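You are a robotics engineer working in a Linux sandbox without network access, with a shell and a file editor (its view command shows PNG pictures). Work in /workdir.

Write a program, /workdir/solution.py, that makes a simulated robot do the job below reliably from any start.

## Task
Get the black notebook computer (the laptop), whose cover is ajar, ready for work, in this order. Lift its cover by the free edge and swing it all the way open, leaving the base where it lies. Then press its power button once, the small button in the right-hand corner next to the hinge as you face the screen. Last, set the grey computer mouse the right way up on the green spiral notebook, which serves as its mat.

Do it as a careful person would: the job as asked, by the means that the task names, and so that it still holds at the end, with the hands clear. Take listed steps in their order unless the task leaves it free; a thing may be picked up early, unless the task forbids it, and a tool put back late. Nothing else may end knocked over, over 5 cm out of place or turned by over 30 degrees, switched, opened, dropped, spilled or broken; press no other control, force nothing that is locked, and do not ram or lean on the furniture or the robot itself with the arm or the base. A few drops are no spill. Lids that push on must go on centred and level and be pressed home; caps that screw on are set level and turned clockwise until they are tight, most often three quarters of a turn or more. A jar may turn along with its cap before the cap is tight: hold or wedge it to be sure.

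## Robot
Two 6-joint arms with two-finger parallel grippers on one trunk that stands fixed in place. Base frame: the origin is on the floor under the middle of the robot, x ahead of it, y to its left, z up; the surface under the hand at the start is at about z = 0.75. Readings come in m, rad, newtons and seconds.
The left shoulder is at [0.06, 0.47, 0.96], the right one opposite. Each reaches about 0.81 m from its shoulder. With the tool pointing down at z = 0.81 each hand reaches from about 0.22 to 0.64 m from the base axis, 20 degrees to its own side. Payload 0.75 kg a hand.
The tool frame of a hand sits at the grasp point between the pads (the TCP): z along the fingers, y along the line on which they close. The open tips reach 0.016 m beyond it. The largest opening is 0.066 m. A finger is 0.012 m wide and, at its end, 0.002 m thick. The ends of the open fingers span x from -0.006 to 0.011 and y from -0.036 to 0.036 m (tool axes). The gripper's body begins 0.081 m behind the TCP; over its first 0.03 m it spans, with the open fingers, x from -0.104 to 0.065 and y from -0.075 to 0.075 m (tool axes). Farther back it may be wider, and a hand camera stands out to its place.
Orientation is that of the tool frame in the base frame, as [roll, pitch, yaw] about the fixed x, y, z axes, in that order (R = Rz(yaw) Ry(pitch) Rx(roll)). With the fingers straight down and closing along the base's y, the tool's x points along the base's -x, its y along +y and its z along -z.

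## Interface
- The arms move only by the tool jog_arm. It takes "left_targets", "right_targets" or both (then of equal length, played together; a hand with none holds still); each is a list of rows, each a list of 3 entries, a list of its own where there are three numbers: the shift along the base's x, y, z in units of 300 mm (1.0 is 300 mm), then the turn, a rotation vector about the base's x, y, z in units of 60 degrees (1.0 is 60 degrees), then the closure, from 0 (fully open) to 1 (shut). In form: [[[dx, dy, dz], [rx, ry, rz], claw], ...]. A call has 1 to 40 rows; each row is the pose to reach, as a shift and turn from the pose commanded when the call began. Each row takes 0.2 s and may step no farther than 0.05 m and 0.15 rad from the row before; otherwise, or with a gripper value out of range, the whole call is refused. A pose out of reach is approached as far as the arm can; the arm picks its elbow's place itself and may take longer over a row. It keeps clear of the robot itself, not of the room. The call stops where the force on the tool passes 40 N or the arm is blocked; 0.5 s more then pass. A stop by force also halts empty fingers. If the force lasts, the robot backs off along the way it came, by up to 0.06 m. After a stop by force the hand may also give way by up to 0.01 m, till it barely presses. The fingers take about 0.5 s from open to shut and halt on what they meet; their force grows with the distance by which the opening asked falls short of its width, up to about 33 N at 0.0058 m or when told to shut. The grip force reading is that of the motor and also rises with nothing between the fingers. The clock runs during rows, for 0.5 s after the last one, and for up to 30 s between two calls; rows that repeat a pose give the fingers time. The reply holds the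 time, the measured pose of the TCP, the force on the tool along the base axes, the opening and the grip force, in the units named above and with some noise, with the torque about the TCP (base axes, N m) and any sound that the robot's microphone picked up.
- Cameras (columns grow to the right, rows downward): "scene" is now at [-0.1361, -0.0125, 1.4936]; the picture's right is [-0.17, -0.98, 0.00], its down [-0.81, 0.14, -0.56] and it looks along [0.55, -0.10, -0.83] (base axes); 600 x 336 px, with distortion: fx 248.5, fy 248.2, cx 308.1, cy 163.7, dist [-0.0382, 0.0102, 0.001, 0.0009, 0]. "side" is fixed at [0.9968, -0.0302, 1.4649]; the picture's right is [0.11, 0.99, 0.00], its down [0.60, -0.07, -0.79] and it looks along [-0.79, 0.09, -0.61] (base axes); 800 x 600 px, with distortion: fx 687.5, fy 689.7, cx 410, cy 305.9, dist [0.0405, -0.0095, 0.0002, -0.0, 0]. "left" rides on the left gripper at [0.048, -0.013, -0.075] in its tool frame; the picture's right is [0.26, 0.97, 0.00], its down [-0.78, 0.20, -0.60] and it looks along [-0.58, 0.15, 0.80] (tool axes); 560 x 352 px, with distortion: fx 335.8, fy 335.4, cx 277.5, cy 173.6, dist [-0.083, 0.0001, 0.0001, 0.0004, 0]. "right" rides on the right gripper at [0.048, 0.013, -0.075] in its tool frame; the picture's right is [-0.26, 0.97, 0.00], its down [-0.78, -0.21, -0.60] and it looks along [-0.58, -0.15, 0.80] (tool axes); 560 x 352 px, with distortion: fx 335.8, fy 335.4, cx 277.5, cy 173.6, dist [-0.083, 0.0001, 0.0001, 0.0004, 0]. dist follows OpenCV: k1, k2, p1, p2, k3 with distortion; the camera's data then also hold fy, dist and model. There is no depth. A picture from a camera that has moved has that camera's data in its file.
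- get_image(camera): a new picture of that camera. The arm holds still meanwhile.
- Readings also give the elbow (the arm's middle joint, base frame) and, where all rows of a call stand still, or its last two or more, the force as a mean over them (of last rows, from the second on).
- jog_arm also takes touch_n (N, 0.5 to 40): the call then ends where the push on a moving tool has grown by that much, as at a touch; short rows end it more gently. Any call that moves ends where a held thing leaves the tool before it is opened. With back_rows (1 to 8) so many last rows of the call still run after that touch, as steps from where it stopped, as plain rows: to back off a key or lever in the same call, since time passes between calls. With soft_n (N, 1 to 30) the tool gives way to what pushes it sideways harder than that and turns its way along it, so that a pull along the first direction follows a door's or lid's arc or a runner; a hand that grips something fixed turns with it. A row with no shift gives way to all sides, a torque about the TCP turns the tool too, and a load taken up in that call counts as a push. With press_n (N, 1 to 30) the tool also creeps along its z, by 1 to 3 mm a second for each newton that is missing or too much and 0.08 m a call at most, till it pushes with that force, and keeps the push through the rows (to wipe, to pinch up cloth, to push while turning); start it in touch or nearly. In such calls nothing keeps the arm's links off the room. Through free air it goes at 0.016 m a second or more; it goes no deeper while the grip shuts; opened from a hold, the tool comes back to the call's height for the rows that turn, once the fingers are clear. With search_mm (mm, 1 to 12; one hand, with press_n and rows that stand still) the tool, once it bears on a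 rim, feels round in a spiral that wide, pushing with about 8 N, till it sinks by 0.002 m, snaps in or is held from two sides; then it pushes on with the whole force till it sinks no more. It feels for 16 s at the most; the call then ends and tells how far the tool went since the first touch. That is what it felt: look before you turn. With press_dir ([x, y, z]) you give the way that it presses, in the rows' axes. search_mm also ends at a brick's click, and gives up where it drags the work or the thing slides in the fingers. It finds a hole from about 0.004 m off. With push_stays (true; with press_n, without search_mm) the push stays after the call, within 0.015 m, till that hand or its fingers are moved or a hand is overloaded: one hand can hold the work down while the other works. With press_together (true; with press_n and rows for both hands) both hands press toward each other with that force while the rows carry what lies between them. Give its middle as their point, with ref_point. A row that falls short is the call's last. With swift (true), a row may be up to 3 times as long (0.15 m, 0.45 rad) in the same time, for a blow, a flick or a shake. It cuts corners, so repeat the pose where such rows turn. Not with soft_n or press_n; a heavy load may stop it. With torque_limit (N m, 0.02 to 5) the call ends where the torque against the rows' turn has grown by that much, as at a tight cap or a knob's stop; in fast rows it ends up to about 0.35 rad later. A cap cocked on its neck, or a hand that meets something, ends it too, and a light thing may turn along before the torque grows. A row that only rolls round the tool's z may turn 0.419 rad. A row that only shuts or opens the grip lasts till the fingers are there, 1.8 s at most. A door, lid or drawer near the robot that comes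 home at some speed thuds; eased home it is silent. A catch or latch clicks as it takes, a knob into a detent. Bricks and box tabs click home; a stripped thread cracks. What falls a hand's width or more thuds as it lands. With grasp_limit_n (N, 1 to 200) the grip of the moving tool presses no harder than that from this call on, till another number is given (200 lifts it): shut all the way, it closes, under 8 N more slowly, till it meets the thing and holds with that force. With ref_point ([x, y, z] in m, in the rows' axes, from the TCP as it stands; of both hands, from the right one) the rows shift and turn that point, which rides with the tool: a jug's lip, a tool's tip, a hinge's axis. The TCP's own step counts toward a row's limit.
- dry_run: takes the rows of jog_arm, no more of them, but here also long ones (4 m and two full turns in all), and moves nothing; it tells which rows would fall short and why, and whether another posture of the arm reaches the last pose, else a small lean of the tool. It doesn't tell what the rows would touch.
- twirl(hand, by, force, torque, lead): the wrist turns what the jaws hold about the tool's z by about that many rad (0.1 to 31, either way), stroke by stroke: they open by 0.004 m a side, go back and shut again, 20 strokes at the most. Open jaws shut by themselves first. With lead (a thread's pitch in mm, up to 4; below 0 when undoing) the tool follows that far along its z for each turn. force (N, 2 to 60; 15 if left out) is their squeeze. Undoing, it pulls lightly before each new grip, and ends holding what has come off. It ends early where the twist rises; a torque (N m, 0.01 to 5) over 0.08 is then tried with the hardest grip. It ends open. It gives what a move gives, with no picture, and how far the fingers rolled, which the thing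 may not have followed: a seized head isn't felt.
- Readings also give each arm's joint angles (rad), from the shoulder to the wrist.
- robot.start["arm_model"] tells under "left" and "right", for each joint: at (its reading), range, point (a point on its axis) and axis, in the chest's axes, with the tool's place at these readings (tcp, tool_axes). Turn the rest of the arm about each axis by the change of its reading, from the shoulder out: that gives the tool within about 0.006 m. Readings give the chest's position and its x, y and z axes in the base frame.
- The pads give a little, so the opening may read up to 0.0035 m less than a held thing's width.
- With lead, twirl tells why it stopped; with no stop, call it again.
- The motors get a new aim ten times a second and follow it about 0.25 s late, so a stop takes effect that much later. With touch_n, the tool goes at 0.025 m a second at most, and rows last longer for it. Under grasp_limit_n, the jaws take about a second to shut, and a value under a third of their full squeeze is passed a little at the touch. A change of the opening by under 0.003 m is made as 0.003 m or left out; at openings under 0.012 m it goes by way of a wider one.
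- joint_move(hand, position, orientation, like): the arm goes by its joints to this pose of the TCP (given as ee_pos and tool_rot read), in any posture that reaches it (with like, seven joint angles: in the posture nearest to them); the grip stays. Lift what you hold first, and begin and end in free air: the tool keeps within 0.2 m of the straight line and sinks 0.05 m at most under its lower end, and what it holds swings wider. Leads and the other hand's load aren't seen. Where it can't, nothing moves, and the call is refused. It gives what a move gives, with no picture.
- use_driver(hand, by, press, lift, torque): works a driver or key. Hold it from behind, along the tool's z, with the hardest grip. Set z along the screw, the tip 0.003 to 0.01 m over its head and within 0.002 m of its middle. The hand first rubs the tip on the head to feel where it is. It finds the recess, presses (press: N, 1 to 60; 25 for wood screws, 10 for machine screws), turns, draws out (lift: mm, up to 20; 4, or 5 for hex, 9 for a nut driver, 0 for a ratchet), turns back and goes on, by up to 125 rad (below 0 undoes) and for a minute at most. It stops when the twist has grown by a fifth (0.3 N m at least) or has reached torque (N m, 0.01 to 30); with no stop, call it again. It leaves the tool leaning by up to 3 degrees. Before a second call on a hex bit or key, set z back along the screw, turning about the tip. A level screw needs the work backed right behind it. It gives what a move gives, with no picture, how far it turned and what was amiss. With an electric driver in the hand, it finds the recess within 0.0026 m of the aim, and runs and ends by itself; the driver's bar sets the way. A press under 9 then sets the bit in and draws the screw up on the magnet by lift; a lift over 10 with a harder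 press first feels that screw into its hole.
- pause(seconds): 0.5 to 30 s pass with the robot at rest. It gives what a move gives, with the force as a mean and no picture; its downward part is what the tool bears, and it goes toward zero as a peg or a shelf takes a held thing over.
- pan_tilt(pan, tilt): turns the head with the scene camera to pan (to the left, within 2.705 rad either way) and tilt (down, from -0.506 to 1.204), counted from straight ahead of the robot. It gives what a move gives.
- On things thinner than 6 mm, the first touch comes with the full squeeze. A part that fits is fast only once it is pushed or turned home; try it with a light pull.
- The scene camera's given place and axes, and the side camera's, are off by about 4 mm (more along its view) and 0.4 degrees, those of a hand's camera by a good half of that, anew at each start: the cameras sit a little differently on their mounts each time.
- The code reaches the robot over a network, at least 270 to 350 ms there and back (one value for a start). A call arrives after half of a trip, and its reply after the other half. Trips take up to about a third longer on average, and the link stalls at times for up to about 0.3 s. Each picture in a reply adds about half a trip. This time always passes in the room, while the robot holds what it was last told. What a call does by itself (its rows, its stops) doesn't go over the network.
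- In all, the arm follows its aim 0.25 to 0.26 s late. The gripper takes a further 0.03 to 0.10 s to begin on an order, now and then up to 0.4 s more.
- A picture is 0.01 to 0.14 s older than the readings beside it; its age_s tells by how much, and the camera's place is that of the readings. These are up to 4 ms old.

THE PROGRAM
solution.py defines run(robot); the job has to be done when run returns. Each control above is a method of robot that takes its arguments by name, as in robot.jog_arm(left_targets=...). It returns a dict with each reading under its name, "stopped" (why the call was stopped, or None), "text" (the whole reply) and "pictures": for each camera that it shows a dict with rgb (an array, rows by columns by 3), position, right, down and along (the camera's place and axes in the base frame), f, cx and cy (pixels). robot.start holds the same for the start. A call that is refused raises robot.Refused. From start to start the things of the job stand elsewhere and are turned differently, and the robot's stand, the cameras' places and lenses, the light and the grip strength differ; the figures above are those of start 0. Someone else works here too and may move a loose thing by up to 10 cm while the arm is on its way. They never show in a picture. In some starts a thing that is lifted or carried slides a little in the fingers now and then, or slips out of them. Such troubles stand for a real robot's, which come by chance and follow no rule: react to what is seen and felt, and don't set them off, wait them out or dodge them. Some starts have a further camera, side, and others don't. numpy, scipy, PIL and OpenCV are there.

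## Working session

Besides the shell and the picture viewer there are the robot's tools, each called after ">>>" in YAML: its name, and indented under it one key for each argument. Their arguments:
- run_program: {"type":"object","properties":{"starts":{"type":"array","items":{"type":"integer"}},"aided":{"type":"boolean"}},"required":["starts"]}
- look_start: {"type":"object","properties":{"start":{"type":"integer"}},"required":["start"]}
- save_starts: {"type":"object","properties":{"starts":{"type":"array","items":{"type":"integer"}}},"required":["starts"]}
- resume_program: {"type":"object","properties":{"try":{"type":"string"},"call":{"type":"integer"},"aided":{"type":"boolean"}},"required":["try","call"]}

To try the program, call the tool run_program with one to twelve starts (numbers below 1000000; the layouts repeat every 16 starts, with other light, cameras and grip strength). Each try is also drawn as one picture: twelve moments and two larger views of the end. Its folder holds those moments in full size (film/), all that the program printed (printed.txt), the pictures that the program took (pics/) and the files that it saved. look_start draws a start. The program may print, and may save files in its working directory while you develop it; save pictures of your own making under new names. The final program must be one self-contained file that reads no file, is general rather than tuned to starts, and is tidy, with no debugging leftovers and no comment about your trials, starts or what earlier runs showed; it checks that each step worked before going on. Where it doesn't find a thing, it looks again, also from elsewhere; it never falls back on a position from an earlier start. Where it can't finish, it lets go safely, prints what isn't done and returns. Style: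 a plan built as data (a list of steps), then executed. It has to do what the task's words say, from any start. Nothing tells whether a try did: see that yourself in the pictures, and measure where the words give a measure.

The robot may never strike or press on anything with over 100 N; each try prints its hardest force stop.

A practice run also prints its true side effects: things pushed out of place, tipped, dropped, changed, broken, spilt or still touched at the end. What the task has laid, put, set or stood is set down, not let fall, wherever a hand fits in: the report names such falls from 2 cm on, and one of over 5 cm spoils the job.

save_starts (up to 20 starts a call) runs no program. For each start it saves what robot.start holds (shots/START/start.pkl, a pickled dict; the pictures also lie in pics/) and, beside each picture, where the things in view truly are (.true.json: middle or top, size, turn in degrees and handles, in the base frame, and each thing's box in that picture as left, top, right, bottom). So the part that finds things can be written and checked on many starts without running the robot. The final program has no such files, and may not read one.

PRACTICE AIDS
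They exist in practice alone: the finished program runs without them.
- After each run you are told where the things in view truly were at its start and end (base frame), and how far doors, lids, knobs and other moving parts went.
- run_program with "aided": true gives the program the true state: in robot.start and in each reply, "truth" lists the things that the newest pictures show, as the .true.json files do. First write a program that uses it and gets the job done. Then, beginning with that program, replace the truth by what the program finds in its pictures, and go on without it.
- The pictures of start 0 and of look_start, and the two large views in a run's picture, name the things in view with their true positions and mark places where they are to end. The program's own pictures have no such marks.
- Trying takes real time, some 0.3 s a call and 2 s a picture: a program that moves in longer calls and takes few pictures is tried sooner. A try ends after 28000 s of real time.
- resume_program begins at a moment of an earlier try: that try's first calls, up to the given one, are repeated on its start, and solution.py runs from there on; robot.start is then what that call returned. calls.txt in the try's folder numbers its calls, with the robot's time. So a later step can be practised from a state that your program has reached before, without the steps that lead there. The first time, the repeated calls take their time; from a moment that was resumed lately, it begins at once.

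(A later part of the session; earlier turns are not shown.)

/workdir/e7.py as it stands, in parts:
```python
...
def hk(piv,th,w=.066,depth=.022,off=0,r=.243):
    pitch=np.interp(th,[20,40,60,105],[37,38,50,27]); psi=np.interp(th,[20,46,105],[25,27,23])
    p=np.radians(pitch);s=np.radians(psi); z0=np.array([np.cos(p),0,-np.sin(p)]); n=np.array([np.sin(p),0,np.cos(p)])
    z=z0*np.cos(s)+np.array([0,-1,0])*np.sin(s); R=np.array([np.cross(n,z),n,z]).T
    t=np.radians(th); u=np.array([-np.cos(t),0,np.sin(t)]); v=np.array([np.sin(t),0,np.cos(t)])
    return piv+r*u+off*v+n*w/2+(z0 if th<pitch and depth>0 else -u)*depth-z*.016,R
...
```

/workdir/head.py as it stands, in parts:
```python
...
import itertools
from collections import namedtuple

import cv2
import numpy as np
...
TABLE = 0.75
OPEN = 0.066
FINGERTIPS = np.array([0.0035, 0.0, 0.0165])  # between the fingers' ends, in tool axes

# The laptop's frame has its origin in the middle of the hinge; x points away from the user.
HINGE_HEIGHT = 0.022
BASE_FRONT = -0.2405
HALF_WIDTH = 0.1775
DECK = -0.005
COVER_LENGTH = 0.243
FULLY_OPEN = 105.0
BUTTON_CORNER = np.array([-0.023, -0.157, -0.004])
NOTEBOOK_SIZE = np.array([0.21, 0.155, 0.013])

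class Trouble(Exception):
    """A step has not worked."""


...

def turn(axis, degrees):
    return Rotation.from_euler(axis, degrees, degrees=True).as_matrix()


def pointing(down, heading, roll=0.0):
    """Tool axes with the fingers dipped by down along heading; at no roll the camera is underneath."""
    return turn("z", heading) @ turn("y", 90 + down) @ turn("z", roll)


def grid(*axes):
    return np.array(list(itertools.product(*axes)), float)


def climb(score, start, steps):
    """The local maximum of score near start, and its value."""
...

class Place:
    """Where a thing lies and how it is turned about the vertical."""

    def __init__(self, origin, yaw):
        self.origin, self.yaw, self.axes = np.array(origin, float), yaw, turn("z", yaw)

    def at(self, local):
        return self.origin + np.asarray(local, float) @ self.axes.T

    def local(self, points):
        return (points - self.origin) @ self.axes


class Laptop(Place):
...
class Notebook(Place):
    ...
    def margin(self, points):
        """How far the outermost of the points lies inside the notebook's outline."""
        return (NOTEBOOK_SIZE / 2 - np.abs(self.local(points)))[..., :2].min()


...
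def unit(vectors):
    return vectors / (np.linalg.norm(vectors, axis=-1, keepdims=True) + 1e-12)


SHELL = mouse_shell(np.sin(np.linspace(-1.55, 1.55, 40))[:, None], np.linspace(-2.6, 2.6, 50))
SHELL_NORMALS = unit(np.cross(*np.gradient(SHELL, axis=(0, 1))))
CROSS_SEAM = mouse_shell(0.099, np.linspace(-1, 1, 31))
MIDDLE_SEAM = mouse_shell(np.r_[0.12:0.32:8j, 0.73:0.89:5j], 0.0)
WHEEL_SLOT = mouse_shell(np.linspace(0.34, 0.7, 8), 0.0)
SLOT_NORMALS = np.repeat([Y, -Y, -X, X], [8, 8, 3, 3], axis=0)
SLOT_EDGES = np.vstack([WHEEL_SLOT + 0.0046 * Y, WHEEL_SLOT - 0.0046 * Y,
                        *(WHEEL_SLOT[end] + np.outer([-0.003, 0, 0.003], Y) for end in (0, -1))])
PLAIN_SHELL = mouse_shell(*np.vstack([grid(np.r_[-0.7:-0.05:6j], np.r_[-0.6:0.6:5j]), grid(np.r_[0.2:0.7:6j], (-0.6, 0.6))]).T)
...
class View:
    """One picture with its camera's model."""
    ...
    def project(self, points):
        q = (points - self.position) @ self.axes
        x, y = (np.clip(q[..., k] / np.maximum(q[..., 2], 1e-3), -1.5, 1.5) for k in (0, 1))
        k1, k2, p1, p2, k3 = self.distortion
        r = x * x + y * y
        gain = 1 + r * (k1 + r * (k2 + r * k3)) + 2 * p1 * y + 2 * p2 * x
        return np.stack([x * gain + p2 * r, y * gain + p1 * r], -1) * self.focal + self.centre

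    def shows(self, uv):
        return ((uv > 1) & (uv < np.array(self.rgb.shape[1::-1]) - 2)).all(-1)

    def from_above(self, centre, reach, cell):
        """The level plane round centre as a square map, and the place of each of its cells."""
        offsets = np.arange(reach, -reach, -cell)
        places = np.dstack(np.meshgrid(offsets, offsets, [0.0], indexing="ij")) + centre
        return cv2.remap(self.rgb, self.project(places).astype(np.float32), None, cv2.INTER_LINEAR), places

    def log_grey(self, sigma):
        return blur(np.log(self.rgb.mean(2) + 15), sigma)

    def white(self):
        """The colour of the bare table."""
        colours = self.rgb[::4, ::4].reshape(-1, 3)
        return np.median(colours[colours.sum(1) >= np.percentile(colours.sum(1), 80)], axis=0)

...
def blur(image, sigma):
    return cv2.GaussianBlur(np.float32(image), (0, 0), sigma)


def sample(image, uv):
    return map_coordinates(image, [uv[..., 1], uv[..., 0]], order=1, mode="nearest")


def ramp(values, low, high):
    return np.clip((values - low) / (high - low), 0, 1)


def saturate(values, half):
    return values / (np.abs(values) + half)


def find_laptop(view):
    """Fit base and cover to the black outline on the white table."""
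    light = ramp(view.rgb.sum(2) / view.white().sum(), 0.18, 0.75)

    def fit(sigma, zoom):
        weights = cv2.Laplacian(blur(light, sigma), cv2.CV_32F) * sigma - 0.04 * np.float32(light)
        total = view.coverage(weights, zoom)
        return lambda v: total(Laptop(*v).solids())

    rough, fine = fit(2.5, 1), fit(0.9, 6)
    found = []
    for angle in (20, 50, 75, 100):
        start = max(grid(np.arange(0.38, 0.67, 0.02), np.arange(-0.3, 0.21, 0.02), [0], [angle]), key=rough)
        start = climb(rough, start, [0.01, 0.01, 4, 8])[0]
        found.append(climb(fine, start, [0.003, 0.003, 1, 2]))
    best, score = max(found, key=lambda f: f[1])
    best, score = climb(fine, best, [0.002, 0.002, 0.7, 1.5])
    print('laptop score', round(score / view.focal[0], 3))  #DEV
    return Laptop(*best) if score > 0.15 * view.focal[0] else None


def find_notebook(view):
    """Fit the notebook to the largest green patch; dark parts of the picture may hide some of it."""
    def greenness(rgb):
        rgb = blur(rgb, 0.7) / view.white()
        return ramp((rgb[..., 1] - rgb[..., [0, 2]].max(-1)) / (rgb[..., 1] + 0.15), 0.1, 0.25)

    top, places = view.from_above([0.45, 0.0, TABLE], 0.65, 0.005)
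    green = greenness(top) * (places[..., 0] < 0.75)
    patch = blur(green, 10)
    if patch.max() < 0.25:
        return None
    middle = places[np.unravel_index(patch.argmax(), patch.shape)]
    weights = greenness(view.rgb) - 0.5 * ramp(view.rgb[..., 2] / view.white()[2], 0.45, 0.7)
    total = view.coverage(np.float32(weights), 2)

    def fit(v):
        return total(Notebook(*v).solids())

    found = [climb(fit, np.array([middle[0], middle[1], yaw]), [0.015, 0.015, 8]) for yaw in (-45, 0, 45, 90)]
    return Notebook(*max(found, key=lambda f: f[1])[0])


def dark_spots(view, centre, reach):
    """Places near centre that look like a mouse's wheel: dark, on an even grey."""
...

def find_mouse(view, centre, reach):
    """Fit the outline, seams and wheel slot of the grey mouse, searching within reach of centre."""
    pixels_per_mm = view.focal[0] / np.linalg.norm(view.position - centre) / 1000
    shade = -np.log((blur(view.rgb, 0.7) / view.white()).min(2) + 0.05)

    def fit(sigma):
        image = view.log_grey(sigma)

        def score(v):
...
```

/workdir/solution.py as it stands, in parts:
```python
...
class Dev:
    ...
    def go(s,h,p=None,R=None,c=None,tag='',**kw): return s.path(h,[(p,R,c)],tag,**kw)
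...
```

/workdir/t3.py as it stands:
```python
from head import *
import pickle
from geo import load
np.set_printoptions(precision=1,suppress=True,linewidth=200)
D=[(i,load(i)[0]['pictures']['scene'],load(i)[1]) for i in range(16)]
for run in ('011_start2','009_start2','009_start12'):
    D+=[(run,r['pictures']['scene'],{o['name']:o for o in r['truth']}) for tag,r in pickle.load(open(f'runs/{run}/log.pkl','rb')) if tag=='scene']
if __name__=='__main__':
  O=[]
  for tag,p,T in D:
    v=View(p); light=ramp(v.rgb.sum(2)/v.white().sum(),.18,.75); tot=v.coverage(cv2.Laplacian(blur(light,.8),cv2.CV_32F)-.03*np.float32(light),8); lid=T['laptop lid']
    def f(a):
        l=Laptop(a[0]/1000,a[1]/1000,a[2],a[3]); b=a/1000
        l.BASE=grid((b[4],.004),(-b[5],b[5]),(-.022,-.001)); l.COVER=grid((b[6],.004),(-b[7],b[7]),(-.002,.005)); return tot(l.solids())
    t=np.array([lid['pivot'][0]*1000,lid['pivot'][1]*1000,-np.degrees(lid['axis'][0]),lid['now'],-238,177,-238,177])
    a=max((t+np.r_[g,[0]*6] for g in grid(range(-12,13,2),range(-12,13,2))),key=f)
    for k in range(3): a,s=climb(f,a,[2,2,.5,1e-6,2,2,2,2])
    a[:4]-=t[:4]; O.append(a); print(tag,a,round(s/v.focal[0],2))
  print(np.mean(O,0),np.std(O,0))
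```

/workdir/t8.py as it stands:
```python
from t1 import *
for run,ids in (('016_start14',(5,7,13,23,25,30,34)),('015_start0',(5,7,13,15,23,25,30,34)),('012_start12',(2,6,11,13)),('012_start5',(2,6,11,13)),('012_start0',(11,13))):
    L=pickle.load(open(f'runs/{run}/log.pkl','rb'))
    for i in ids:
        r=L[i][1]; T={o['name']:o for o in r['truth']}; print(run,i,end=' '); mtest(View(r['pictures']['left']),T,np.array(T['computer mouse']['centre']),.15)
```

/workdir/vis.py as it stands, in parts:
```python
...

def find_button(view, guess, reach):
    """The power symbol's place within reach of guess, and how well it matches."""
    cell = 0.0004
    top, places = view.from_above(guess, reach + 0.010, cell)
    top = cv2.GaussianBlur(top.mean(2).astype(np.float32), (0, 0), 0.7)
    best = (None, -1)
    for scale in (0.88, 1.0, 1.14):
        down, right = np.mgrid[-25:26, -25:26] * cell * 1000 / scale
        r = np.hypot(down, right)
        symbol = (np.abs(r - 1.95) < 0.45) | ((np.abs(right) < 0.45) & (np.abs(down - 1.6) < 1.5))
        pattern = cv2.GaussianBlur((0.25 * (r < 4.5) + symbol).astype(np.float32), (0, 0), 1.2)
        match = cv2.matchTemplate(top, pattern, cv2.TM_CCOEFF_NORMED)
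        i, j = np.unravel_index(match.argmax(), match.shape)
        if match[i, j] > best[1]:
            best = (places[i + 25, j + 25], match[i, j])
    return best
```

```bash
cd /workdir && python3 - <<'EOF'
s=open('head.py').read()
s=s[:s.index('def find_mouse')]+'''def mouse_likeness(view, pixels_per_mm, sigma):
    """A function that rates poses (x, y, z, yaw) by outline, wheel slot, seams and even grey."""
    image = view.log_grey(sigma)
    shade = -np.log((blur(view.rgb, sigma) / view.white()).min(2) + 0.05)

    def likeness(pose, shifts=np.zeros(3)):
        mouse = Place(pose[:3], pose[3])

        def pixels(points):
            return view.project(mouse.at(points) + shifts[..., None, :])

        def across(points, normals, span):
            uv = pixels(points)
            step = unit(view.project(mouse.at(points + 1e-4 * normals)) - view.project(mouse.at(points))) * span * sigma
            return sample(image, np.array([uv - step, uv, uv + step])) * view.shows(uv)

        def seam(points, normal):
            before, on, after = across(points, normal, 2.5)
            return saturate((before + after) / 2 - on, 0.1 / sigma).mean(-1)

        grazing = 0.1 - np.abs((unit(mouse.local(view.position) - SHELL) * SHELL_NORMALS).sum(-1))
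        inner, _, outer = across(SHELL[grazing > 0], SHELL_NORMALS[grazing > 0], 1.5)
        outline = np.average(saturate(np.abs(outer - inner), 0.1), -1, grazing[grazing > 0])
        inner, _, outer = across(SLOT_EDGES, SLOT_NORMALS, 1.5)
        slot = saturate(outer - inner, 0.3).mean(-1)
        seams = (seam(CROSS_SEAM, X) + 0.5 * seam(MIDDLE_SEAM, Y)) * ramp(pixels_per_mm, 0.4, 1.0)
        body = sample(shade, pixels(PLAIN_SHELL))
        flaws = 2 * body.std(-1) + np.interp(body.mean(-1), [0.1, 0.25, 0.8, 1.4], [0.5, 0, 0, 1.5])
        afloat = (pose[2] - TABLE - 0.006) / 0.04 / min(pixels_per_mm, 1)
        globals()['TERMS'] = np.round([outline, slot, seams, flaws, body.mean()], 2) if globals().get('DBG') else 0  #DEV
        return 2 * outline + 1.5 * slot + seams - flaws - afloat ** 2

    return likeness


def find_mouse(view, centre, reach):
    """The grey mouse within reach of centre; its x axis points at its nose."""
    pixels_per_mm = view.focal[0] / np.linalg.norm(view.position - centre) / 1000
    rough = mouse_likeness(view, pixels_per_mm, 0.4 + 1.1 * pixels_per_mm)
    fine = mouse_likeness(view, pixels_per_mm, 0.5 + 0.3 * pixels_per_mm)
    starts = []
    for spot, yaw in itertools.product(dark_spots(view, centre, reach), range(0, 360, 10)):
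        shifts = Place(np.zeros(3), yaw).at(grid(np.r_[-8:8:9j], (-2, 0, 2), [0]) / 1000 - WHEEL_SLOT.mean(0))
        pose = np.r_[spot + shifts[0], yaw]
        scores = rough(pose, shifts - shifts[0])
        starts.append((np.r_[spot + shifts[scores.argmax()], yaw], scores.max()))
    found = [climb(rough, start, [0.002, 0.002, 0.004, 4]) for start, _ in best_of(starts, 10)]
    found = [climb(fine, start, [0.001, 0.001, 0.002, 1.5]) for start, _ in best_of(found, 4)]
    for pose, score in best_of(found, 1):
        globals().update(FOUND=found, FINE=fine, SCORE=score)  #DEV
        if score > 0:
            return Place(pose[:3], pose[3])
    return None
'''
s=s.replace('''class Place:''','''def best_of(scored, count):
    return sorted(scored, key=lambda entry: -entry[1])[:count]


class Place:''')
open('head.py','w').write(s)
EOF
python3 t1.py | cut -d'|' -f3 | cut -c1-110 & python3 t8.py > tmp/t8.txt; wait; cat tmp/t8.txt | sed 's/\(F [0-9.]*\).*/\1/'
```

```text
 [-1.1 -5.7  6.2] -6 1.70 [0.48, 0.55, 0.0, 0.09, 0.59] r5/16 2.4s F 1.12 [0.46, 0.49, -0.0, 0.53, 0.25] [62. 
 [-5.9 -6.8  5.9] -3 1.93 [0.64, 0.54, 0.0, 0.15, 0.26] r3/16 2.4s F 0.97 [0.34, 0.61, -0.0, 0.62, -0.1] [59. 
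 [-4.5 -9.   6. ] -6 1.79 [0.58, 0.53, 0.0, 0.17, 0.28] r10/16 2.1s F 1.10 [0.5, 0.51, 0.0, 0.66, 0.06] [63. 3
 [0.1 4.7 6.3] -2 1.83 [0.51, 0.6, 0.0, 0.09, 0.51] r3/16 2.3s F 1.02 [0.43, 0.54, 0.0, 0.65, 0.25] [57. 26.]
 [1.3 4.5 5.8] -1 1.82 [0.55, 0.57, 0.0, 0.12, 0.45] r2/16 2.3s F 1.14 [0.63, 0.53, -0.0, 0.92, 0.41] [65. 16.
 [-6.3 -0.8  5.8] -1 1.93 [0.58, 0.58, 0.0, 0.1, 0.45] r5/16 2.3s F 1.16 [0.37, 0.63, 0.0, 0.53, -0.05] [54. 1
 [-1.4 -4.2  6.1] -2 2.00 [0.61, 0.59, 0.0, 0.12, 0.36] r3/16 2.5s F 1.27 [0.61, 0.5, 0.0, 0.68, 0.69] [66. 25
 [-0.5 -8.7  5.9] -1 2.06 [0.68, 0.56, 0.0, 0.15, 0.25] r7/16 2.6s F 1.43 [0.47, 0.61, -0.0, 0.43, 0.71] [59. 
 [-1.8 -1.6  5.8] 2 2.08 [0.65, 0.59, 0.0, 0.11, 0.39] r5/16 2.3s F 1.31 [0.55, 0.68, 0.0, 0.81, 0.46] [62. 24
 [-7.  -2.2  5.9] 2 2.04 [0.63, 0.6, 0.0, 0.11, 0.32] r2/16 2.7s F 1.05 [0.38, 0.58, -0.0, 0.59, -0.06] [57. 2
 [-2.2  1.1  5.8] -2 1.89 [0.6, 0.55, 0.0, 0.12, 0.47] r3/16 2.4s F 0.87 [0.23, 0.62, 0.0, 0.52, -0.07] [58. 1
 [-5.9 -3.   6. ] -1 1.74 [0.53, 0.53, 0.0, 0.1, 0.57] r3/16 2.2s F 1.50 [0.47, 0.5, -0.0, 0.2, 0.25] [55. 29.
 [-0.8  1.8  5.8] -1 1.82 [0.6, 0.54, 0.0, 0.19, 0.38] r4/16 2.2s F 1.08 [0.51, 0.49, 0.0, 0.66, 0.82] [61. 20
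 [ 0.5 -2.9  5.9] 1 1.99 [0.64, 0.57, 0.0, 0.13, 0.38] r5/16 2.2s F 1.19 [0.66, 0.5, 0.0, 0.89, 0.74] [68. 11.
 [ -7.7 -58.3   6. ] 172 1.70 [0.53, 0.53, -0.0, 0.15, 0.42] r5/16 2.4s F 0.89 [0.28, 0.63, -0.0, 0.61, -0.0] 
 [-3.7  4.7  5.8] 1 2.05 [0.62, 0.6, 0.0, 0.09, 0.4] r3/16 2.7s F 1.23 [0.49, 0.58, -0.0, 0.62, 0.64] [68. 20.
 [-1.8 -8.3  5.8] -1 1.76 [0.55, 0.52, 0.0, 0.12, 0.31] r6/16 2.7s F 0.82 [0.47, 0.45, 0.0, 0.8, 0.8] [22. -0.
 [-4.2 -9.1  6.1] -6 1.79 [0.56, 0.54, 0.0, 0.14, 0.3] r4/16 2.6s F 1.08 [0.52, 0.51, -0.0, 0.72, 0.68] [67. 1
 [-2.8  0.8  6.1] -5 1.72 [0.57, 0.53, 0.0, 0.21, 0.35] r1/16 2.4s F 1.17 [0.44, 0.43, 0.0, 0.37, 0.91] [38. 1
016_start14 5 [ 5.  -2.7  0.2] 2 2.46 [0.48, 0.64, 0.65, 0.09, 0.32] r0/9 1.9s F 0.32
016_start14 7 [ 5.  -5.1 -0.9] 3 2.32 [0.45, 0.62, 0.62, 0.09, 0.4] r0/16 2.5s F 0.54
016_start14 13 [ 2.1 -3.9  0.8] 2 2.42 [0.46, 0.66, 0.8, 0.27, 0.42] r1/11 1.9s F 0.63
016_start14 23 [ 1.9 -3.5  0.9] 1 2.15 [0.31, 0.64, 0.87, 0.27, 0.47] r1/9 1.9s F 0.70
016_start14 25 [ 2.5 -3.7  1.3] 1 1.59 [0.29, 0.33, 0.77, 0.23, 0.53] r2/11 2.2s F 0.82
016_start14 30 [ 4.6 -1.5 -0.9] 3 1.73 [0.42, 0.51, 0.74, 0.58, 0.09] r0/7 2.0s F 0.22
016_start14 34 [ 0.5 -1.4  0.3] 2 2.30 [0.39, 0.59, 0.86, 0.2, 0.38] r0/12 2.4s F 
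015_start0 5 [-10.1  -2.2  -7.1] 2 2.34 [0.44, 0.66, 0.68, 0.1, 0.38] r2/8 2.1s F 0.51
015_start0 7 [-6.3 -8.8  1.6] 2 2.32 [0.41, 0.64, 0.69, 0.14, 0.51] r3/10 2.5s F 0.73
015_start0 13 [-4.   0.9 -3.3] 3 2.36 [0.46, 0.63, 0.77, 0.22, 0.43] r1/6 2.1s F 0.50
015_start0 15 [-4.3  0.1 -1.9] 2 2.10 [0.41, 0.65, 0.6, 0.26, 0.36] r1/6 2.2s F 0.46
015_start0 23 [-3.   1.4 -2.9] 3 2.39 [0.47, 0.63, 0.8, 0.25, 0.46] r1/7 2.5s F 0.72
015_start0 25 [-0.7 -0.3 -0.2] 3 2.06 [0.21, 0.65, 0.97, 0.27, 0.61] r1/6 2.2s F 1.01
015_start0 30 [-2.  -5.9  3. ] 2 2.35 [0.36, 0.53, 0.95, 0.11, 0.3] r1/9 2.4s F 1.04
015_start0 34 [-4.4 -3.  -2.5] 2 1.96 [0.4, 0.46, 0.8, 0.29, 0.42] r2/7 1.9s F 
012_start12 2 [ 0.4 -6.3  2.3] -1 1.46 [0.1, 0.62, 0.68, 0.35, 0.47] r1/2 1.5s F 0.25
012_start12 6 [-2.  -4.7 -0. ] -1 1.73 [0.17, 0.61, 0.84, 0.32, 0.61] r1/5 1.7s F 
012_start12 11 [-2.4 -4.6  0.7] -1 1.76 [0.23, 0.59, 0.76, 0.31, 0.61] r1/6 2.1s F 
012_start12 13 [-3.8 -5.1  5.3] 26 0.28 [0.12, 0.31, 0.29, 0.71, 0.79] r0/1 1.3s F 
012_start5 2 [-84.5  36.7   1.6] -137 0.69 [0.21, 0.27, 0.1, 0.23, 0.72] r2/6 1.7s F 0.69
012_start5 6 [-4.9  6.8  3.4] 6 1.78 [0.4, 0.6, 0.42, 0.34, 0.37] r1/11 2.0s F 0.76
012_start5 11 [-3.6  9.5 -0.4] 8 1.03 [0.37, 0.51, 0.33, 0.78, 0.15] r1/6 1.8s F 
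012_start5 13 [ -0.6 -47.7   4.1] -172 0.95 [0.19, 0.47, 0.12, 0.26, 0.26] r1/7 2.1s F 
012_start0 11 [ 0.7  2.1 -0.2] 4 1.67 [0.26, 0.62, 0.61, 0.36, 0.6] r1/4 1.8s F 
012_start0 13 [0.8 1.2 0.6] 3 1.68 [0.28, 0.62, 0.59, 0.38, 0.56] r2/4 1.8s F 
```

```bash
cd /workdir && python3 - <<'EOF'
s=open('head.py').read()
s=s.replace('''    print('laptop score', round(score / view.focal[0], 3))  #DEV
''','''    note('laptop', best * [1000, 1000, 1, 1], round(score / view.focal[0], 3))  #DEV
''')
s=s.replace('''class Trouble(''','''def note(*a): pass  #DEV
class Trouble(''')
s=s.replace('''        seams = (seam(CROSS_SEAM, X) + 0.5 * seam(MIDDLE_SEAM, Y)) * ramp(pixels_per_mm, 0.4, 1.0)
''','''        seams = (seam(CROSS_SEAM, X) + 0.5 * seam(MIDDLE_SEAM, Y)) * close_up
''').replace('[0.5, 0, 0, 1.5])','[0.5 - 0.5 * close_up, 0, 0, 1.5])').replace('''    image = view.log_grey(sigma)
    shade''','''    close_up = ramp(pixels_per_mm, 0.4, 1.0)
    image = view.log_grey(sigma)
    shade''')
s=s.replace('''        if score > 0:
''','''        note('mouse', pose * [1000, 1000, 1000, 1], round(score, 2))  #DEV
        if score > 1.25:
''')
s=s.replace('''    return Notebook(*max(found, key=lambda f: f[1])[0])
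''','''    note('notebook', best_of(found, 1)[0][0] * [1000, 1000, 1], round(best_of(found, 1)[0][1]))  #DEV
    return Notebook(*best_of(found, 1)[0][0])
''')
s=s.replace('''def turn(axis''','''Pose = namedtuple("Pose", "pos rot")


def shifted(pose, offset):
    return Pose(pose.pos + offset, pose.rot)


def turn(axis''')
s+='''

def find_button(view, guess, reach):
    """The place of the power symbol within reach of guess."""
    cell = 0.0004
    top, places = view.from_above(guess, reach + 25 * cell, cell)
    found = []
    for scale in (0.88, 1.0, 1.14):
        down, right = np.mgrid[-25:26, -25:26] * cell * 1000 / scale
        radius = np.hypot(down, right)
        symbol = (np.abs(radius - 1.95) < 0.45) | ((np.abs(right) < 0.45) & (np.abs(down - 1.6) < 1.5))
        match = cv2.matchTemplate(blur(top.mean(2), 0.7), blur(0.25 * (radius < 4.5) + symbol, 1.2), cv2.TM_CCOEFF_NORMED)
        row, column = np.unravel_index(match.argmax(), match.shape)
        found.append((places[row + 25, column + 25], match.max()))
    place, score = best_of(found, 1)[0]
    note('button', place * 1000, round(float(score), 2))  #DEV
    return place if score > 0.7 else None


def find_fingertips(view, hand):
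    """Where a hand's camera sees the point between the ends of its open fingers, in tool axes."""
    edges = []
    for side in (-OPEN / 2, OPEN / 2):
        a, b = np.array([0.005, side, 0]), np.array([-0.005, side, 0])
        edges += [(a, b), (a, a + [0.0058, 0, -0.02]), (b, b + [-0.002, 0, -0.011])]
    model = np.array([a + (b - a) * np.linspace(0.1, 0.9, 12)[:, None] for a, b in edges])
    image = view.log_grey(1.3)

    def score(tips):
        uv = view.project((model + tips[..., None, None, :]) @ hand.rot.T + hand.pos)
        across = 1.5 * unit(uv[..., -1:, ::-1] - uv[..., :1, ::-1]) * [1, -1]
        step = sample(image, uv + across) - sample(image, uv - across)
        return np.sqrt(np.abs(step.reshape(*step.shape[:-1], 3, 4).mean(-1))).mean((-1, -2))

    trials = FINGERTIPS + grid(np.r_[-5.6:5.6:17j], np.r_[-5.6:5.6:17j], range(-7, 8)) / 1000
    return climb(score, trials[score(trials).argmax()], [0.0004] * 3)[0]
'''
open('head.py','w').write(s)
EOF
cat > tail.py <<'EOF'


# ---------------------------------------------------------------- the robot

class Arm:
    """One arm. Moves count from the measured pose, which works off the lag of the soft joints."""

    def __init__(self, rig, name, side):
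        self.rig, self.name = rig, name
        self.shoulder = np.array([0.06, 0.47 * side, 0.96])
        self.rest = Pose(self.shoulder + [0.24, 0, 0.12], pointing(90, 90))
        self.rest_posture = [0, -0.4, 0, 2.0, 0, 1.6, 1.57 * side]
        self.resting = False
        self.aim = self.pose.pos
        self.opening = OPEN
        self.camera_error = np.zeros(3)
        self.trail = []  # the poses by which the hand gets back into free air, the nearest last

    @property
    def pose(self):
        readings = self.rig.readings
        return Pose(np.array(readings[self.name + "_ee_pos"]),
                    Rotation.from_euler("xyz", readings[self.name + "_tool_rot"]).as_matrix())

    @property
    def force(self):
        return np.array(self.rig.readings[self.name + "_contact_force"])

    @property
    def width(self):
        return self.rig.readings[self.name + "_grip_width"]

    def rows(self, shift, rot, opening, step):
        spin = Rotation.from_matrix(rot @ self.pose.rot.T).as_rotvec()
        change = opening - self.opening
        count = int(np.clip(np.ceil(max(np.linalg.norm(shift) / step, abs(change) / 2 / step,
                                        np.linalg.norm(spin) / 0.12)), 1, 30))
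        return [[(shift * part / 0.3).tolist(), (spin * part / np.radians(60)).tolist(),
                 float(np.clip(1 - (self.opening + change * part) / OPEN, 0, 1))]
                for part in np.arange(1, count + 1) / count]

    def move(self, goal=None, opening=None, step=0.025, keep_lag=True, linger=0, **options):
        goal = goal or self.pose
        opening = self.opening if opening is None else opening
        shift = goal.pos - (self.pose.pos if keep_lag else self.aim)
        rows = self.rows(shift, goal.rot, opening, step)
        reply = self.rig.call("jog_arm", **{self.name + "_targets": rows + rows[-1:] * linger}, **options)
        self.aim, self.opening = self.aim + shift, opening
        moved(self, goal, reply)  #DEV
        if reply["stopped"]:
            raise Trouble(f"the {self.name} arm was stopped ({reply['stopped']})")

    def reach(self, goal, within=0.012, **options):
        for _ in range(3):
            self.move(goal, **options)
            if np.linalg.norm(goal.pos - self.pose.pos) < within:
                break

    def can_reach(self, goal):
        rows = self.rows(goal.pos - self.aim, goal.rot, self.opening, 0.04)
        return "fall short" not in self.rig.call("dry_run", **{self.name + "_targets": rows})["text"]

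    def travel(self, goal, posture):
        self.rig.call("joint_move", hand=self.name, position=goal.pos.tolist(), like=list(map(float, posture)),
                      orientation=Rotation.from_matrix(goal.rot).as_euler("xyz").tolist())
        self.aim, self.resting = goal.pos, goal is self.rest
        moved(self, goal, self.rig.readings)  #DEV

    def enter(self, trail, posture, opening=OPEN):
        """Swing over to the first pose, set the fingers and go on through the others."""
        self.travel(trail[0], posture)
        if opening != self.opening:
            self.move(opening=opening)
        self.trail = trail[:1]
        for pose in trail[1:]:
            self.move(pose, step=0.015)
            self.trail.append(pose)

    def bear_down(self, goal, force, depth=0.02, until=lambda: False):
        """Sink in short steps till the hand bears on something with about that force."""
        friction = 8.0
        for _ in range(20):
            height, load = self.pose.pos[2], self.force[2] - friction
            if load > force - 1.5 or until():
                return
            if height < goal.pos[2] - depth:
                break
            drop = np.clip((force - load) / STIFFNESS, 0.003, 0.006)
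            over = goal.pos if load < 3 else self.pose.pos
            self.move(Pose(np.r_[over[:2], height - drop], goal.rot if load < 3 else self.pose.rot), step=0.003)
            if height - self.pose.pos[2] > 0.75 * drop:
                friction = min(self.force[2], 15.0)
        raise Trouble(f"the {self.name} hand felt nothing under it")

    def withdraw(self):
        """Back out along the trail and go to rest with open fingers."""
        while self.trail:
            with suppress(Trouble):
                self.reach(self.trail.pop())
        if not self.resting:
            self.travel(self.rest, self.rest_posture)
        if self.opening != OPEN:
            self.move(opening=OPEN)

    def look(self, calibrate=False):
        """A picture from the hand; with open fingers it can also tell how the camera sits."""
        view = self.rig.look(self.name)
        if calibrate:
            self.camera_error = find_fingertips(view, self.pose) - FINGERTIPS
            note('camera', self.camera_error * 1000)  #DEV
        view.position -= self.pose.rot @ self.camera_error
        return view


class Rig:
    """The robot with its newest readings and what it has heard."""

    def __init__(self, robot):
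        self.robot, self.readings = robot, dict(robot.start)
        self.head = np.array(robot.start["head pan, tilt"], float)
        self.clicks = self.button_clicks = 0
        self.left, self.right = Arm(self, "left", 1), Arm(self, "right", -1)

    def call(self, control, **arguments):
        try:
            reply = getattr(self.robot, control)(**arguments)
        except self.robot.Refused as refusal:
            raise Trouble(f"{control} was refused ({refusal})") from None
        self.readings.update(reply)
        self.clicks += str(reply.get("heard")).count("click")
        return reply

    def look(self, camera):
        return View(self.call("get_image", camera=camera)["pictures"][camera])

    def search(self, finder, name):
        """What finder makes out in the scene picture, with the head turned elsewhere if need be."""
        for pan, tilt in self.head + [(0.35, 0.05), (-0.25, 0.1), (0.1, -0.2), (0, 0)]:
            found = finder(self.look("scene"))
            if found is not None:
                return found
            self.call("pan_tilt", pan=float(pan), tilt=float(min(tilt, 1.2)))
        raise Trouble(f"the {name} is nowhere to be seen")

    def laptop(self):
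        return self.search(find_laptop, "laptop")

    def notebook(self):
        return self.search(find_notebook, "notebook")

    def clear_hands(self):
        for arm in (self.left, self.right):
            with suppress(Trouble):
                arm.withdraw()


# ---------------------------------------------------------------- the cover

def hook(laptop, side, angle, depth=0.022, opening=OPEN, gap=0.0):
    """The left hand with its lower finger reaching by depth past the free edge, gap short of the cover."""
    dip = np.interp(angle, [20, 40, 60, 105], [37, 38, 50, 27])
    skew = np.interp(angle, [20, 46, 105], [25, 27, 23])
    rot = laptop.axes @ turn("y", dip) @ turn("z", -skew) @ pointing(0, 0, 90)
    tip = turn("y", angle) @ [-COVER_LENGTH, side, -gap] + turn("y", max(angle, dip)) @ X * depth
    return Pose(laptop.at(tip) - rot @ [0, -opening / 2, FINGERTIPS[2]], rot)


def hook_trail(laptop, side, angle):
    before = hook(laptop, side, angle, -0.018, gap=0.018)
    return [shifted(before, 0.06 * Z), before, hook(laptop, side, angle, 0.025, gap=0.018)]


def hooked_angle(left, laptop, side):
    """The cover's angle as the lower finger tells it; the way out follows the cover."""
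    x, _, z = laptop.local(left.pose.pos + left.pose.rot @ [0, -left.width / 2, FINGERTIPS[2]])
    angle = np.degrees(np.arctan2(z, -x))
    angle += 0.09 * max(38 - angle, 0)
    left.trail = hook_trail(laptop, side, angle)
    return angle


def confirm_place(rig, laptop):
    """The laptop must still lie where it was seen before the hand came."""
    now = find_laptop(rig.look("scene"))
    if now is not None and np.linalg.norm(now.origin - laptop.origin) > 0.02:
        raise Trouble("the laptop has moved")


def lift_cover(rig):
    """One finger pins the base from the side while the other hand levers the free edge up.

    The arm is too soft to lift the stiff cover, so it follows with open jaws and the shutting finger lifts.
    """
    laptop, left = rig.laptop(), rig.left
    rot = laptop.axes @ pointing(27, 105, 27)
    pin = Pose(laptop.at([BASE_FRONT + 0.055, 0.025 - HALF_WIDTH, 0]) - rot @ [0, -0.008, FINGERTIPS[2]], rot)
    way = np.array([[0.008, -0.09, 0.11], [0.008, -0.06, 0.016], [0.008, 0, 0.018]]) @ laptop.axes.T
    rig.right.enter([shifted(pin, offset) for offset in way], [0, 0.5, 0, 2.4, 1.2, 1.1, -2.6], 0.016)
    rig.right.bear_down(pin, 20, depth=0.03)
    confirm_place(rig, laptop)

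    side, angle = max(0.0, -0.11 - laptop.origin[1]), laptop.angle
    left.enter(hook_trail(laptop, side, angle), HOOK_POSTURE)
    try:
        for _ in range(14):
            for ahead, opening, inward in ((0, OPEN, 0.007), (6, 0.014, -0.007)):
                goal = shifted(hook(laptop, side, angle + ahead, 0.032, opening), laptop.axes @ [inward, 0, 0.03])
                left.move(goal, opening, step=0.007, keep_lag=False)
                angle = max(hooked_angle(left, laptop, side), angle - 2)
            note('felt', round(angle, 1))  #DEV
            if angle > HALF_OPEN + 4:
                break
    finally:
        left.move(shifted(left.pose, 0.01 * Z), OPEN, keep_lag=False, linger=2)


def swing_cover(rig):
    """One hand presses on the palm rest while the other pushes the free edge round to the hinge's stop."""
    laptop, left = rig.laptop(), rig.left
    side, angle = 0.075, laptop.angle
    rot = laptop.axes @ pointing(68, 87, -95)
    pin = Pose(laptop.at([BASE_FRONT + 0.035, side, 0.01]) - rot @ Z * FINGERTIPS[2], rot)
    way = np.array([[-0.055, -0.15, 0.25], [-0.045, -0.01, 0.07], [0.005, 0.005, 0.02], [0, 0, 0]]) @ laptop.axes.T
    rig.right.enter([shifted(pin, offset) for offset in way], [0.5, 0.5, 0, 2.0, 0.4, 0.4, -2.4], 0.0)
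    rig.right.move(linger=9, press_n=18, press_dir=[0, 0, -1], push_stays=True)
    find_laptop(rig.look("scene"))  #DEV

    left.enter(hook_trail(laptop, side, angle), HOOK_POSTURE)
    push = np.inf
    for _ in range(20):
        left.move(hook(laptop, side, angle + np.clip(FULLY_OPEN - angle, 2.5, 8)), step=0.007)
        angle = hooked_angle(left, laptop, side)
        note('felt', round(angle, 1))  #DEV
        if angle > FULLY_OPEN + 11 or -left.force @ laptop.axes @ X > push + 6:
            break
        if FULLY_OPEN - 15 < angle < FULLY_OPEN:
            push = -left.force @ laptop.axes @ X


# ---------------------------------------------------------------- the button

def press_button(rig):
    """The right hand's camera leads the fingertips onto the button; they sink till it clicks."""
    laptop, right = rig.laptop(), rig.right
    rot = laptop.axes @ pointing(65, 0, 180)

    def over(button, back, up, aside=0.0):
        return Pose(button + laptop.axes @ [0.0015 - back, aside, up] - rot @ (FINGERTIPS - 0.005 * X), rot)

    corner = laptop.at(BUTTON_CORNER)
    right.enter([over(corner, 0.13, 0.24), over(corner, 0.045, 0.1)], [0.6, 0.4, 0, 1.8, -0.3, 0.7, -2.3])
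    right.look(calibrate=True)
    for aside in (0, 0.025, -0.025):
        right.move(over(corner, 0.026, 0.055, aside), 0.03, step=0.01)
        button = find_button(right.look(), corner, 0.03)
        if button is not None:
            break
    else:
        raise Trouble("the power button is nowhere to be seen")
    for back, up in ((0.016, 0.038), (0.007, 0.022)):
        right.move(over(button, back, up), step=0.008)
        button = find_button(right.look(), button, 0.015)
        if button is None:
            raise Trouble("the power button was lost from sight")
    right.move(over(button, 0, 0.01), step=0.008)
    right.move(opening=0.0)
    right.look()  #DEV
    right.trail.append(over(button, 0.01, 0.055))
    clicks = rig.clicks
    try:
        right.bear_down(over(button, 0, 0), 14, until=lambda: rig.clicks > clicks)
    finally:
        rig.clear_hands()
        rig.button_clicks += rig.clicks - clicks


# ---------------------------------------------------------------- the mouse

def hover(left, place):
    """Bring the hand's camera straight over a place, turned so that the wrist has room left."""
    toward = place.origin - left.shoulder
    bearing = np.degrees(np.arctan2(-toward[1], toward[0]))
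    heading = 170 - bearing - (170 - bearing - place.yaw) % 180
    pose = Pose(np.r_[place.origin[:2], TABLE + 0.13], pointing(115, heading))
    if left.resting:
        left.travel(shifted(pose, 0.14 * Z), np.radians([bearing, 0, 0, 110, 0, 60, bearing + heading]))
    left.trail = [shifted(pose, 0.14 * Z)]
    left.move(pose)
    return heading


def locate_mouse(rig, notebook):
    """Check the scene camera's guess with the hand's camera, else search round the notebook with it."""
    guess = find_mouse(rig.look("scene"), notebook.origin, 0.4)
    around = [(-0.16, 0), (-0.16, 0.1), (-0.16, -0.08), (-0.07, 0), (-0.07, 0.12), (-0.16, 0.2), (0, 0.02)]
    places = [Place(notebook.origin + [x, y, 0], 90) for x, y in around]
    for place in [guess] * (guess is not None) + places:
        heading = hover(rig.left, place)
        mouse = find_mouse(rig.left.look(calibrate=True), place.origin, 0.15)
        if mouse is not None:
            return mouse, heading if abs(folded(mouse.yaw - heading)) < 12 else hover(rig.left, mouse)
    raise Trouble("the mouse is nowhere to be seen")


def grasp(mouse, heading, lean):
    """The fingers astride the mouse's waist, their tips just off the table."""
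    rot = turn("y", lean) @ pointing(90, heading + folded(mouse.yaw - heading))
    return Pose(mouse.at([0.005, 0, 0.005 + abs(rot[2, 1]) * OPEN / 2]) - rot @ FINGERTIPS, rot)


def pick_mouse(rig, notebook):
    """Close in on the mouse under the hand's camera and grip it. Returns the mouse as it lay."""
    left = rig.left
    mouse, heading = locate_mouse(rig, notebook)
    # Close to the robot the hand has to lean away from it.
    lean = next((a for a in (0, 6, 12, 18) if left.can_reach(shifted(grasp(mouse, heading, a), [-0.008, 0, -0.008]))), 24)
    for height, ahead in ((0.055, 0.035), (0.032, 0.02)):
        for _ in range(3):
            goal = grasp(mouse, heading, lean)
            left.move(shifted(goal, goal.rot @ [ahead, 0, -height]), step=0.012)
            left.trail = [shifted(goal, 0.24 * Z), shifted(goal, 0.06 * Z)]
            before, mouse = mouse, find_mouse(left.look(), mouse.origin, 0.12)
            if mouse is None or abs(folded(mouse.yaw - heading)) > 30:
                raise Trouble("the mouse is no longer where it was seen")
            if np.linalg.norm(mouse.origin - before.origin) < height / 4:
                break
    goal = grasp(mouse, heading, lean)
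    for height in (0.02, 0.011, 0.0):
        left.move(shifted(goal, goal.rot @ [0, 0, -height]), step=0.005)
    left.look()  #DEV
    if left.pose.pos[2] > goal.pos[2] + 0.011:
        raise Trouble("the fingers did not get down beside the mouse")
    left.move(opening=0.0, step=1.0, grasp_limit_n=20)
    if not holds_mouse(left):
        raise Trouble("the fingers missed the mouse")
    return mouse


def holds_mouse(left):
    return left.opening == 0 and left.width > 0.045


def move_mouse(rig):
    """Carry the mouse low over the table, set it down on the middle of the notebook and let go."""
    left, notebook = rig.left, rig.notebook()
    try:
        mouse = pick_mouse(rig, notebook)
        held = left.pose
        left.reach(shifted(held, (TABLE + CARRY_HEIGHT - mouse.origin[2]) * Z), 0.006, step=0.008)
        for _ in range(3):
            spin = turn("z", folded(notebook.yaw - mouse.yaw, 90))
            goal = Pose(notebook.origin + spin @ (held.pos - mouse.origin), spin @ held.rot)
            left.move(shifted(goal, (CARRY_HEIGHT - NOTEBOOK_SIZE[2]) * Z), step=0.015)
            now = find_notebook(rig.look("scene"))
            left.look()  #DEV
            if now is None or np.linalg.norm(now.origin - notebook.origin) < 0.02:
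                break
            notebook = now
        left.bear_down(goal, 6, depth=0.03)
        left.move(opening=OPEN, step=0.01, linger=1)
    finally:
        let_go(left)


def let_go(left):
    """Set down what the hand still holds, open it and mark the way out straight up."""
    if holds_mouse(left):
        with suppress(Trouble):
            left.bear_down(left.pose, 6, depth=0.06)
    left.trail = [shifted(left.pose, 0.22 * Z), shifted(left.pose, left.pose.rot @ Z * -0.06)]
    if left.opening != OPEN:
        left.move(opening=OPEN, linger=1)


def mouse_on_notebook(rig):
    notebook = rig.notebook()
    mouse = find_mouse(rig.look("scene"), notebook.origin, 0.13)
    return mouse is not None and notebook.margin(mouse.at(SHELL)) > 0.003


# ---------------------------------------------------------------- the plan

Step = namedtuple("Step", "name act done attempts")

PLAN = [
    Step("lift the cover by its free edge", lift_cover, lambda rig: rig.laptop().angle > HALF_OPEN, 4),
    Step("swing the cover all the way open", swing_cover, lambda rig: rig.laptop().angle > FULLY_OPEN - 3, 3),
    Step("press the power button once", press_button, lambda rig: rig.button_clicks > 0, 4),
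    Step("set the mouse on the notebook", move_mouse, mouse_on_notebook, 6),
]


def carry_out(rig, step):
    """Act till the step's check holds, with the hands clear for each check."""
    for attempt in range(step.attempts + 1):
        rig.clear_hands()
        try:
            if step.done(rig):
                return True
            note('=====', step.name, attempt)  #DEV
            if attempt < step.attempts:
                step.act(rig)
        except Trouble as trouble:
            print(f"Trying to {step.name}: {trouble}.")
    return False


def run(robot):
    rig = Rig(robot)
    for number, step in enumerate(PLAN):
        if not carry_out(rig, step):
            print("Not done: " + "; ".join(rest.name for rest in PLAN[number:]) + ".")
            return
    print("All steps are done.")
EOF
cat > devwrap.py <<'EOF'


import pickle, builtins, sys
np.set_printoptions(precision=1, suppress=True, linewidth=250)
OUT = open('out.txt', 'w'); LOG = []; TRUE = {}; FIRST = {}
def fmt(a):
    return ' '.join(('[' + ' '.join(f'{v:.1f}'.replace('.0', '') for v in x) + ']') if isinstance(x, np.ndarray) else str(x) for x in a)
def note(*a):
    extra = ()
    if a[0] == 'laptop' and 'laptop lid' in TRUE:
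        l = TRUE['laptop lid']; extra = ('ERR', a[1] - [l['pivot'][0] * 1000, l['pivot'][1] * 1000, -np.degrees(l['axis'][0]), l['now']])
    if a[0] == 'mouse' and 'computer mouse' in TRUE:
        m = TRUE['computer mouse']; e = a[1] - [*(np.array(m['centre']) * 1000 - [0, 0, 19]), m['yaw'] + 90]; e[3] = (e[3] + 180) % 360 - 180; extra = ('ERR', e)
    if a[0] == 'notebook' and 'notebook' in TRUE:
        m = TRUE['notebook']; e = a[1] - [*(np.array(m['centre'][:2]) * 1000), m['yaw']]; e[2] = e[2] % 180 - 90; extra = ('ERR', e)
    builtins.print(f'   #{len(LOG) - 1}', fmt(a + extra), file=OUT, flush=True)
def print(*a):
    builtins.print(*a); note('PRINT', *a)
def moved(arm, goal, r):
    f = sys._getframe(2); who = f.f_code.co_name[:9]; st = ()
    if 'laptop lid' in TRUE:
        l, l0 = TRUE['laptop lid'], FIRST['laptop lid']; m, m0 = TRUE['computer mouse'], FIRST['computer mouse']
        st = ('| lid', l['now'], (np.array(l['pivot']) - l0['pivot']) * 1000, round(-np.degrees(l['axis'][0]), 1))
        if arm.name == 'left' and arm.rig.button_clicks: st = ('| m', np.array(m['centre']) * 1000, m['yaw'], m['tilt'])
        elif arm.name == 'left' and not arm.rig.right.resting: st += ('R', np.round(arm.rig.right.pose.pos * 1000), np.round(arm.rig.right.force))
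    odd = [l[:150] for l in r['text'].split('\n') if l and not l.startswith(('left_', 'right_', 'chest', 'head', 't:'))]
    builtins.print(fmt((len(LOG) - 1, arm.name[0], who, np.round(arm.pose.pos * 1000), 'e', np.round((arm.pose.pos - goal.pos) * 1000), round(np.degrees(Rotation.from_matrix(arm.pose.rot @ goal.rot.T).magnitude())),
        'lag', np.round((arm.aim - arm.pose.pos) * 1000), 'F', np.round(arm.force), 'w', round(arm.width * 1000)) + st + tuple(odd)), file=OUT, flush=True)
def keep(name, args, r):
    LOG.append((name, r))
    for o in r.get('truth') or []:
        TRUE[o['name']] = o; FIRST.setdefault(o['name'], o)
    return r
class Spy:
    def __init__(s, r): s.r = r; s.start = keep('start', {}, r.start); s.Refused = r.Refused
    def __getattr__(s, n): return lambda **k: keep(n, k, getattr(s.r, n)(**k))
real_run = run
def run(robot):
    try: real_run(Spy(robot))
    finally: pickle.dump(LOG, open('log.pkl', 'wb'))
EOF
python3 - <<'EOF'
s=open('/workdir/head.py').read()
s=s.replace('''from collections import namedtuple
''','''from collections import namedtuple
from contextlib import suppress
''').replace('''DECK = -0.005
''','').replace('''FULLY_OPEN = 105.0
''','''HALF_OPEN = 49.0
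FULLY_OPEN = 105.0
''').replace('''
# The laptop's frame''','''STIFFNESS = 1500.0  # of an arm, N/m
HOOK_POSTURE = [1.4, 0.7, 0, 1.4, -1.1, 0.8, 0.4]
CARRY_HEIGHT = 0.034

# The laptop's frame''').replace('''def grid(''','''def folded(degrees, period=180):
    return (degrees + period / 2) % period - period / 2


def grid(''')
open('/workdir/head.py','w').write(s)
EOF
cat > mk.sh <<'EOF'
#!/bin/bash
# mk.sh dev|final
if [ "$1" = final ]; then cat head.py tail.py | grep -v '#DEV' > solution.py; else cat head.py tail.py devwrap.py $2 > solution.py; fi
python3 -m py_compile solution.py && wc -l solution.py
EOF
chmod +x mk.sh; ./mk.sh dev; python3 - <<'EOF'
import pickle,numpy as np
s=pickle.load(open('/workdir/shots/0/start.pkl','rb')); print([k for k in s])
exec(open('/workdir/head.py').read()+open('/workdir/tail.py').read())
print(pointing(27,105,27)[2], pointing(65,0,180).T, pointing(115,90).T)
exec(open('/workdir/e7.py').read())
l=Laptop(.494,-.03,0,20)
for t in (20,50,90): a=hook(l,0,t,.03,.03); b=hk(l.origin,t,.03,.03); print(a.pos-b[0],np.abs(a.rot-b[1]).max())
EOF
```

```text
811 solution.py
['stopped', 'text', 't', 'left_ee_pos', 'left_tool_rot', 'left_contact_force', 'left_wrist_torque', 'left_grip_width', 'left_grip_force', 'left_joint angles', 'left_elbow', 'right_ee_pos', 'right_tool_rot', 'right_contact_force', 'right_wrist_torque', 'right_grip_width', 'right_grip_force', 'right_joint angles', 'right_elbow', 'chest position', 'chest axes', 'head pan, tilt', 'pictures', 'arm_model']
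[-0.79389263  0.4045085  -0.4539905 ] [[ 9.06307787e-01  1.22464680e-16  4.22618262e-01]
 [ 1.10990693e-16 -1.00000000e+00  5.17558102e-17]
 [ 4.22618262e-01  0.00000000e+00 -9.06307787e-01]] [[-2.01240755e-16 -9.06307787e-01  4.22618262e-01]
 [-1.00000000e+00  2.22044605e-16  0.00000000e+00]
 [-9.38401050e-17 -4.22618262e-01 -9.06307787e-01]]
[-0.0003619   0.00021131  0.00027271] 2.9508085947534947e-16
[-0.00032124  0.00022488  0.00031022] 3.3306690738754696e-16
[-0.00037563  0.0002035   0.00025978] 3.3306690738754696e-16
```

>>> run_program:
  starts: [0]
  aided: true

```text
start 0: the program ran to its end; ended at 221 s after 142 calls; force stops 0; side effects: none; picture: runs/017_start0/film.png
truly, at the start (base frame, m): laptop lid middle [0.382, -0.03, 0.813], turned to 19.9 degrees (shut 0.0, open 105.0); computer mouse middle [0.28, 0.32, 0.769], turned 12.0 degrees; notebook middle [0.445, 0.27, 0.756], turned -90.0 degrees; laptop middle [0.375, -0.03, 0.76], turned 90.0 degrees
truly, at the end (base frame, m): laptop lid middle [0.521, -0.035, 0.887], turned to 105.0 degrees (shut 0.0, open 105.0); laptop power button middle [0.471, -0.194, 0.766], slid to -0.0 (shut 0.0, open 0.002); computer mouse middle [0.443, 0.264, 0.782], turned 1.0 degrees; notebook middle [0.445, 0.27, 0.756], turned -90.0 degrees; Right key middle [0.526, 0.48, 0.772], slid to -0.0 (shut 0.0, open 0.004); number pad 0 key middle [0.525, 0.447, 0.772], slid to -0.0 (shut 0.0, open 0.004); Down key middle [0.526, 0.498, 0.772], slid to -0.0 (shut 0.0, open 0.004); Left key middle [0.527, 0.517, 0.772], slid to -0.0 (shut 0.0, open 0.004); number pad dot key middle [0.524, 0.419, 0.772], slid to -0.0 (shut 0.0, open 0.004); right Ctrl key middle [0.528, 0.543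, 0.772], slid to -0.0 (shut 0.0, open 0.004); number pad 1 key middle [0.544, 0.456, 0.772], slid to -0.0 (shut 0.0, open 0.004); number pad Enter key middle [0.533, 0.4, 0.772], slid to -0.0 (shut 0.0, open 0.004); Up key middle [0.545, 0.498, 0.772], slid to -0.0 (shut 0.0, open 0.004); number pad 2 key middle [0.543, 0.437, 0.772], slid to -0.0 (shut 0.0, open 0.004); Menu key middle [0.528, 0.566, 0.772], slid to -0.0 (shut 0.0, open 0.004); number pad 3 key middle [0.543, 0.418, 0.772], slid to -0.0 (shut 0.0, open 0.004)
truly, parts that move: laptop lid turns from 0 (shut) to 105 (open) degrees: 19.9 at the start, 19.8 to 105 on the way, 105 at the end; Right key slides from 0 (shut) to 4 (open) mm: -0 at the start, -0 to -0 on the way, -0 at the end; number pad 0 key slides from 0 (shut) to 4 (open) mm: -0 at the start, -0 to -0 on the way, -0 at the end; Down key slides from 0 (shut) to 4 (open) mm: -0 at the start, -0 to -0 on the way, -0 at the end; number pad dot key slides from 0 (shut) to 4 (open) mm: -0 at the start, -0 to -0 on the way, -0 at the end; Left key slides from 0 (shut) to 4 (open) mm: -0 at the start, -0 to -0 on the way, -0 at the end; right Ctrl key slides from 0 (shut) to 4 (open) mm: -0 at the start, -0 to -0 on the way, -0 at the end; number pad Enter key slides from 0 (shut) to 4 (open) mm: -0 at the start, -0 to -0 on the way, -0 at the end
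All steps are done.
```

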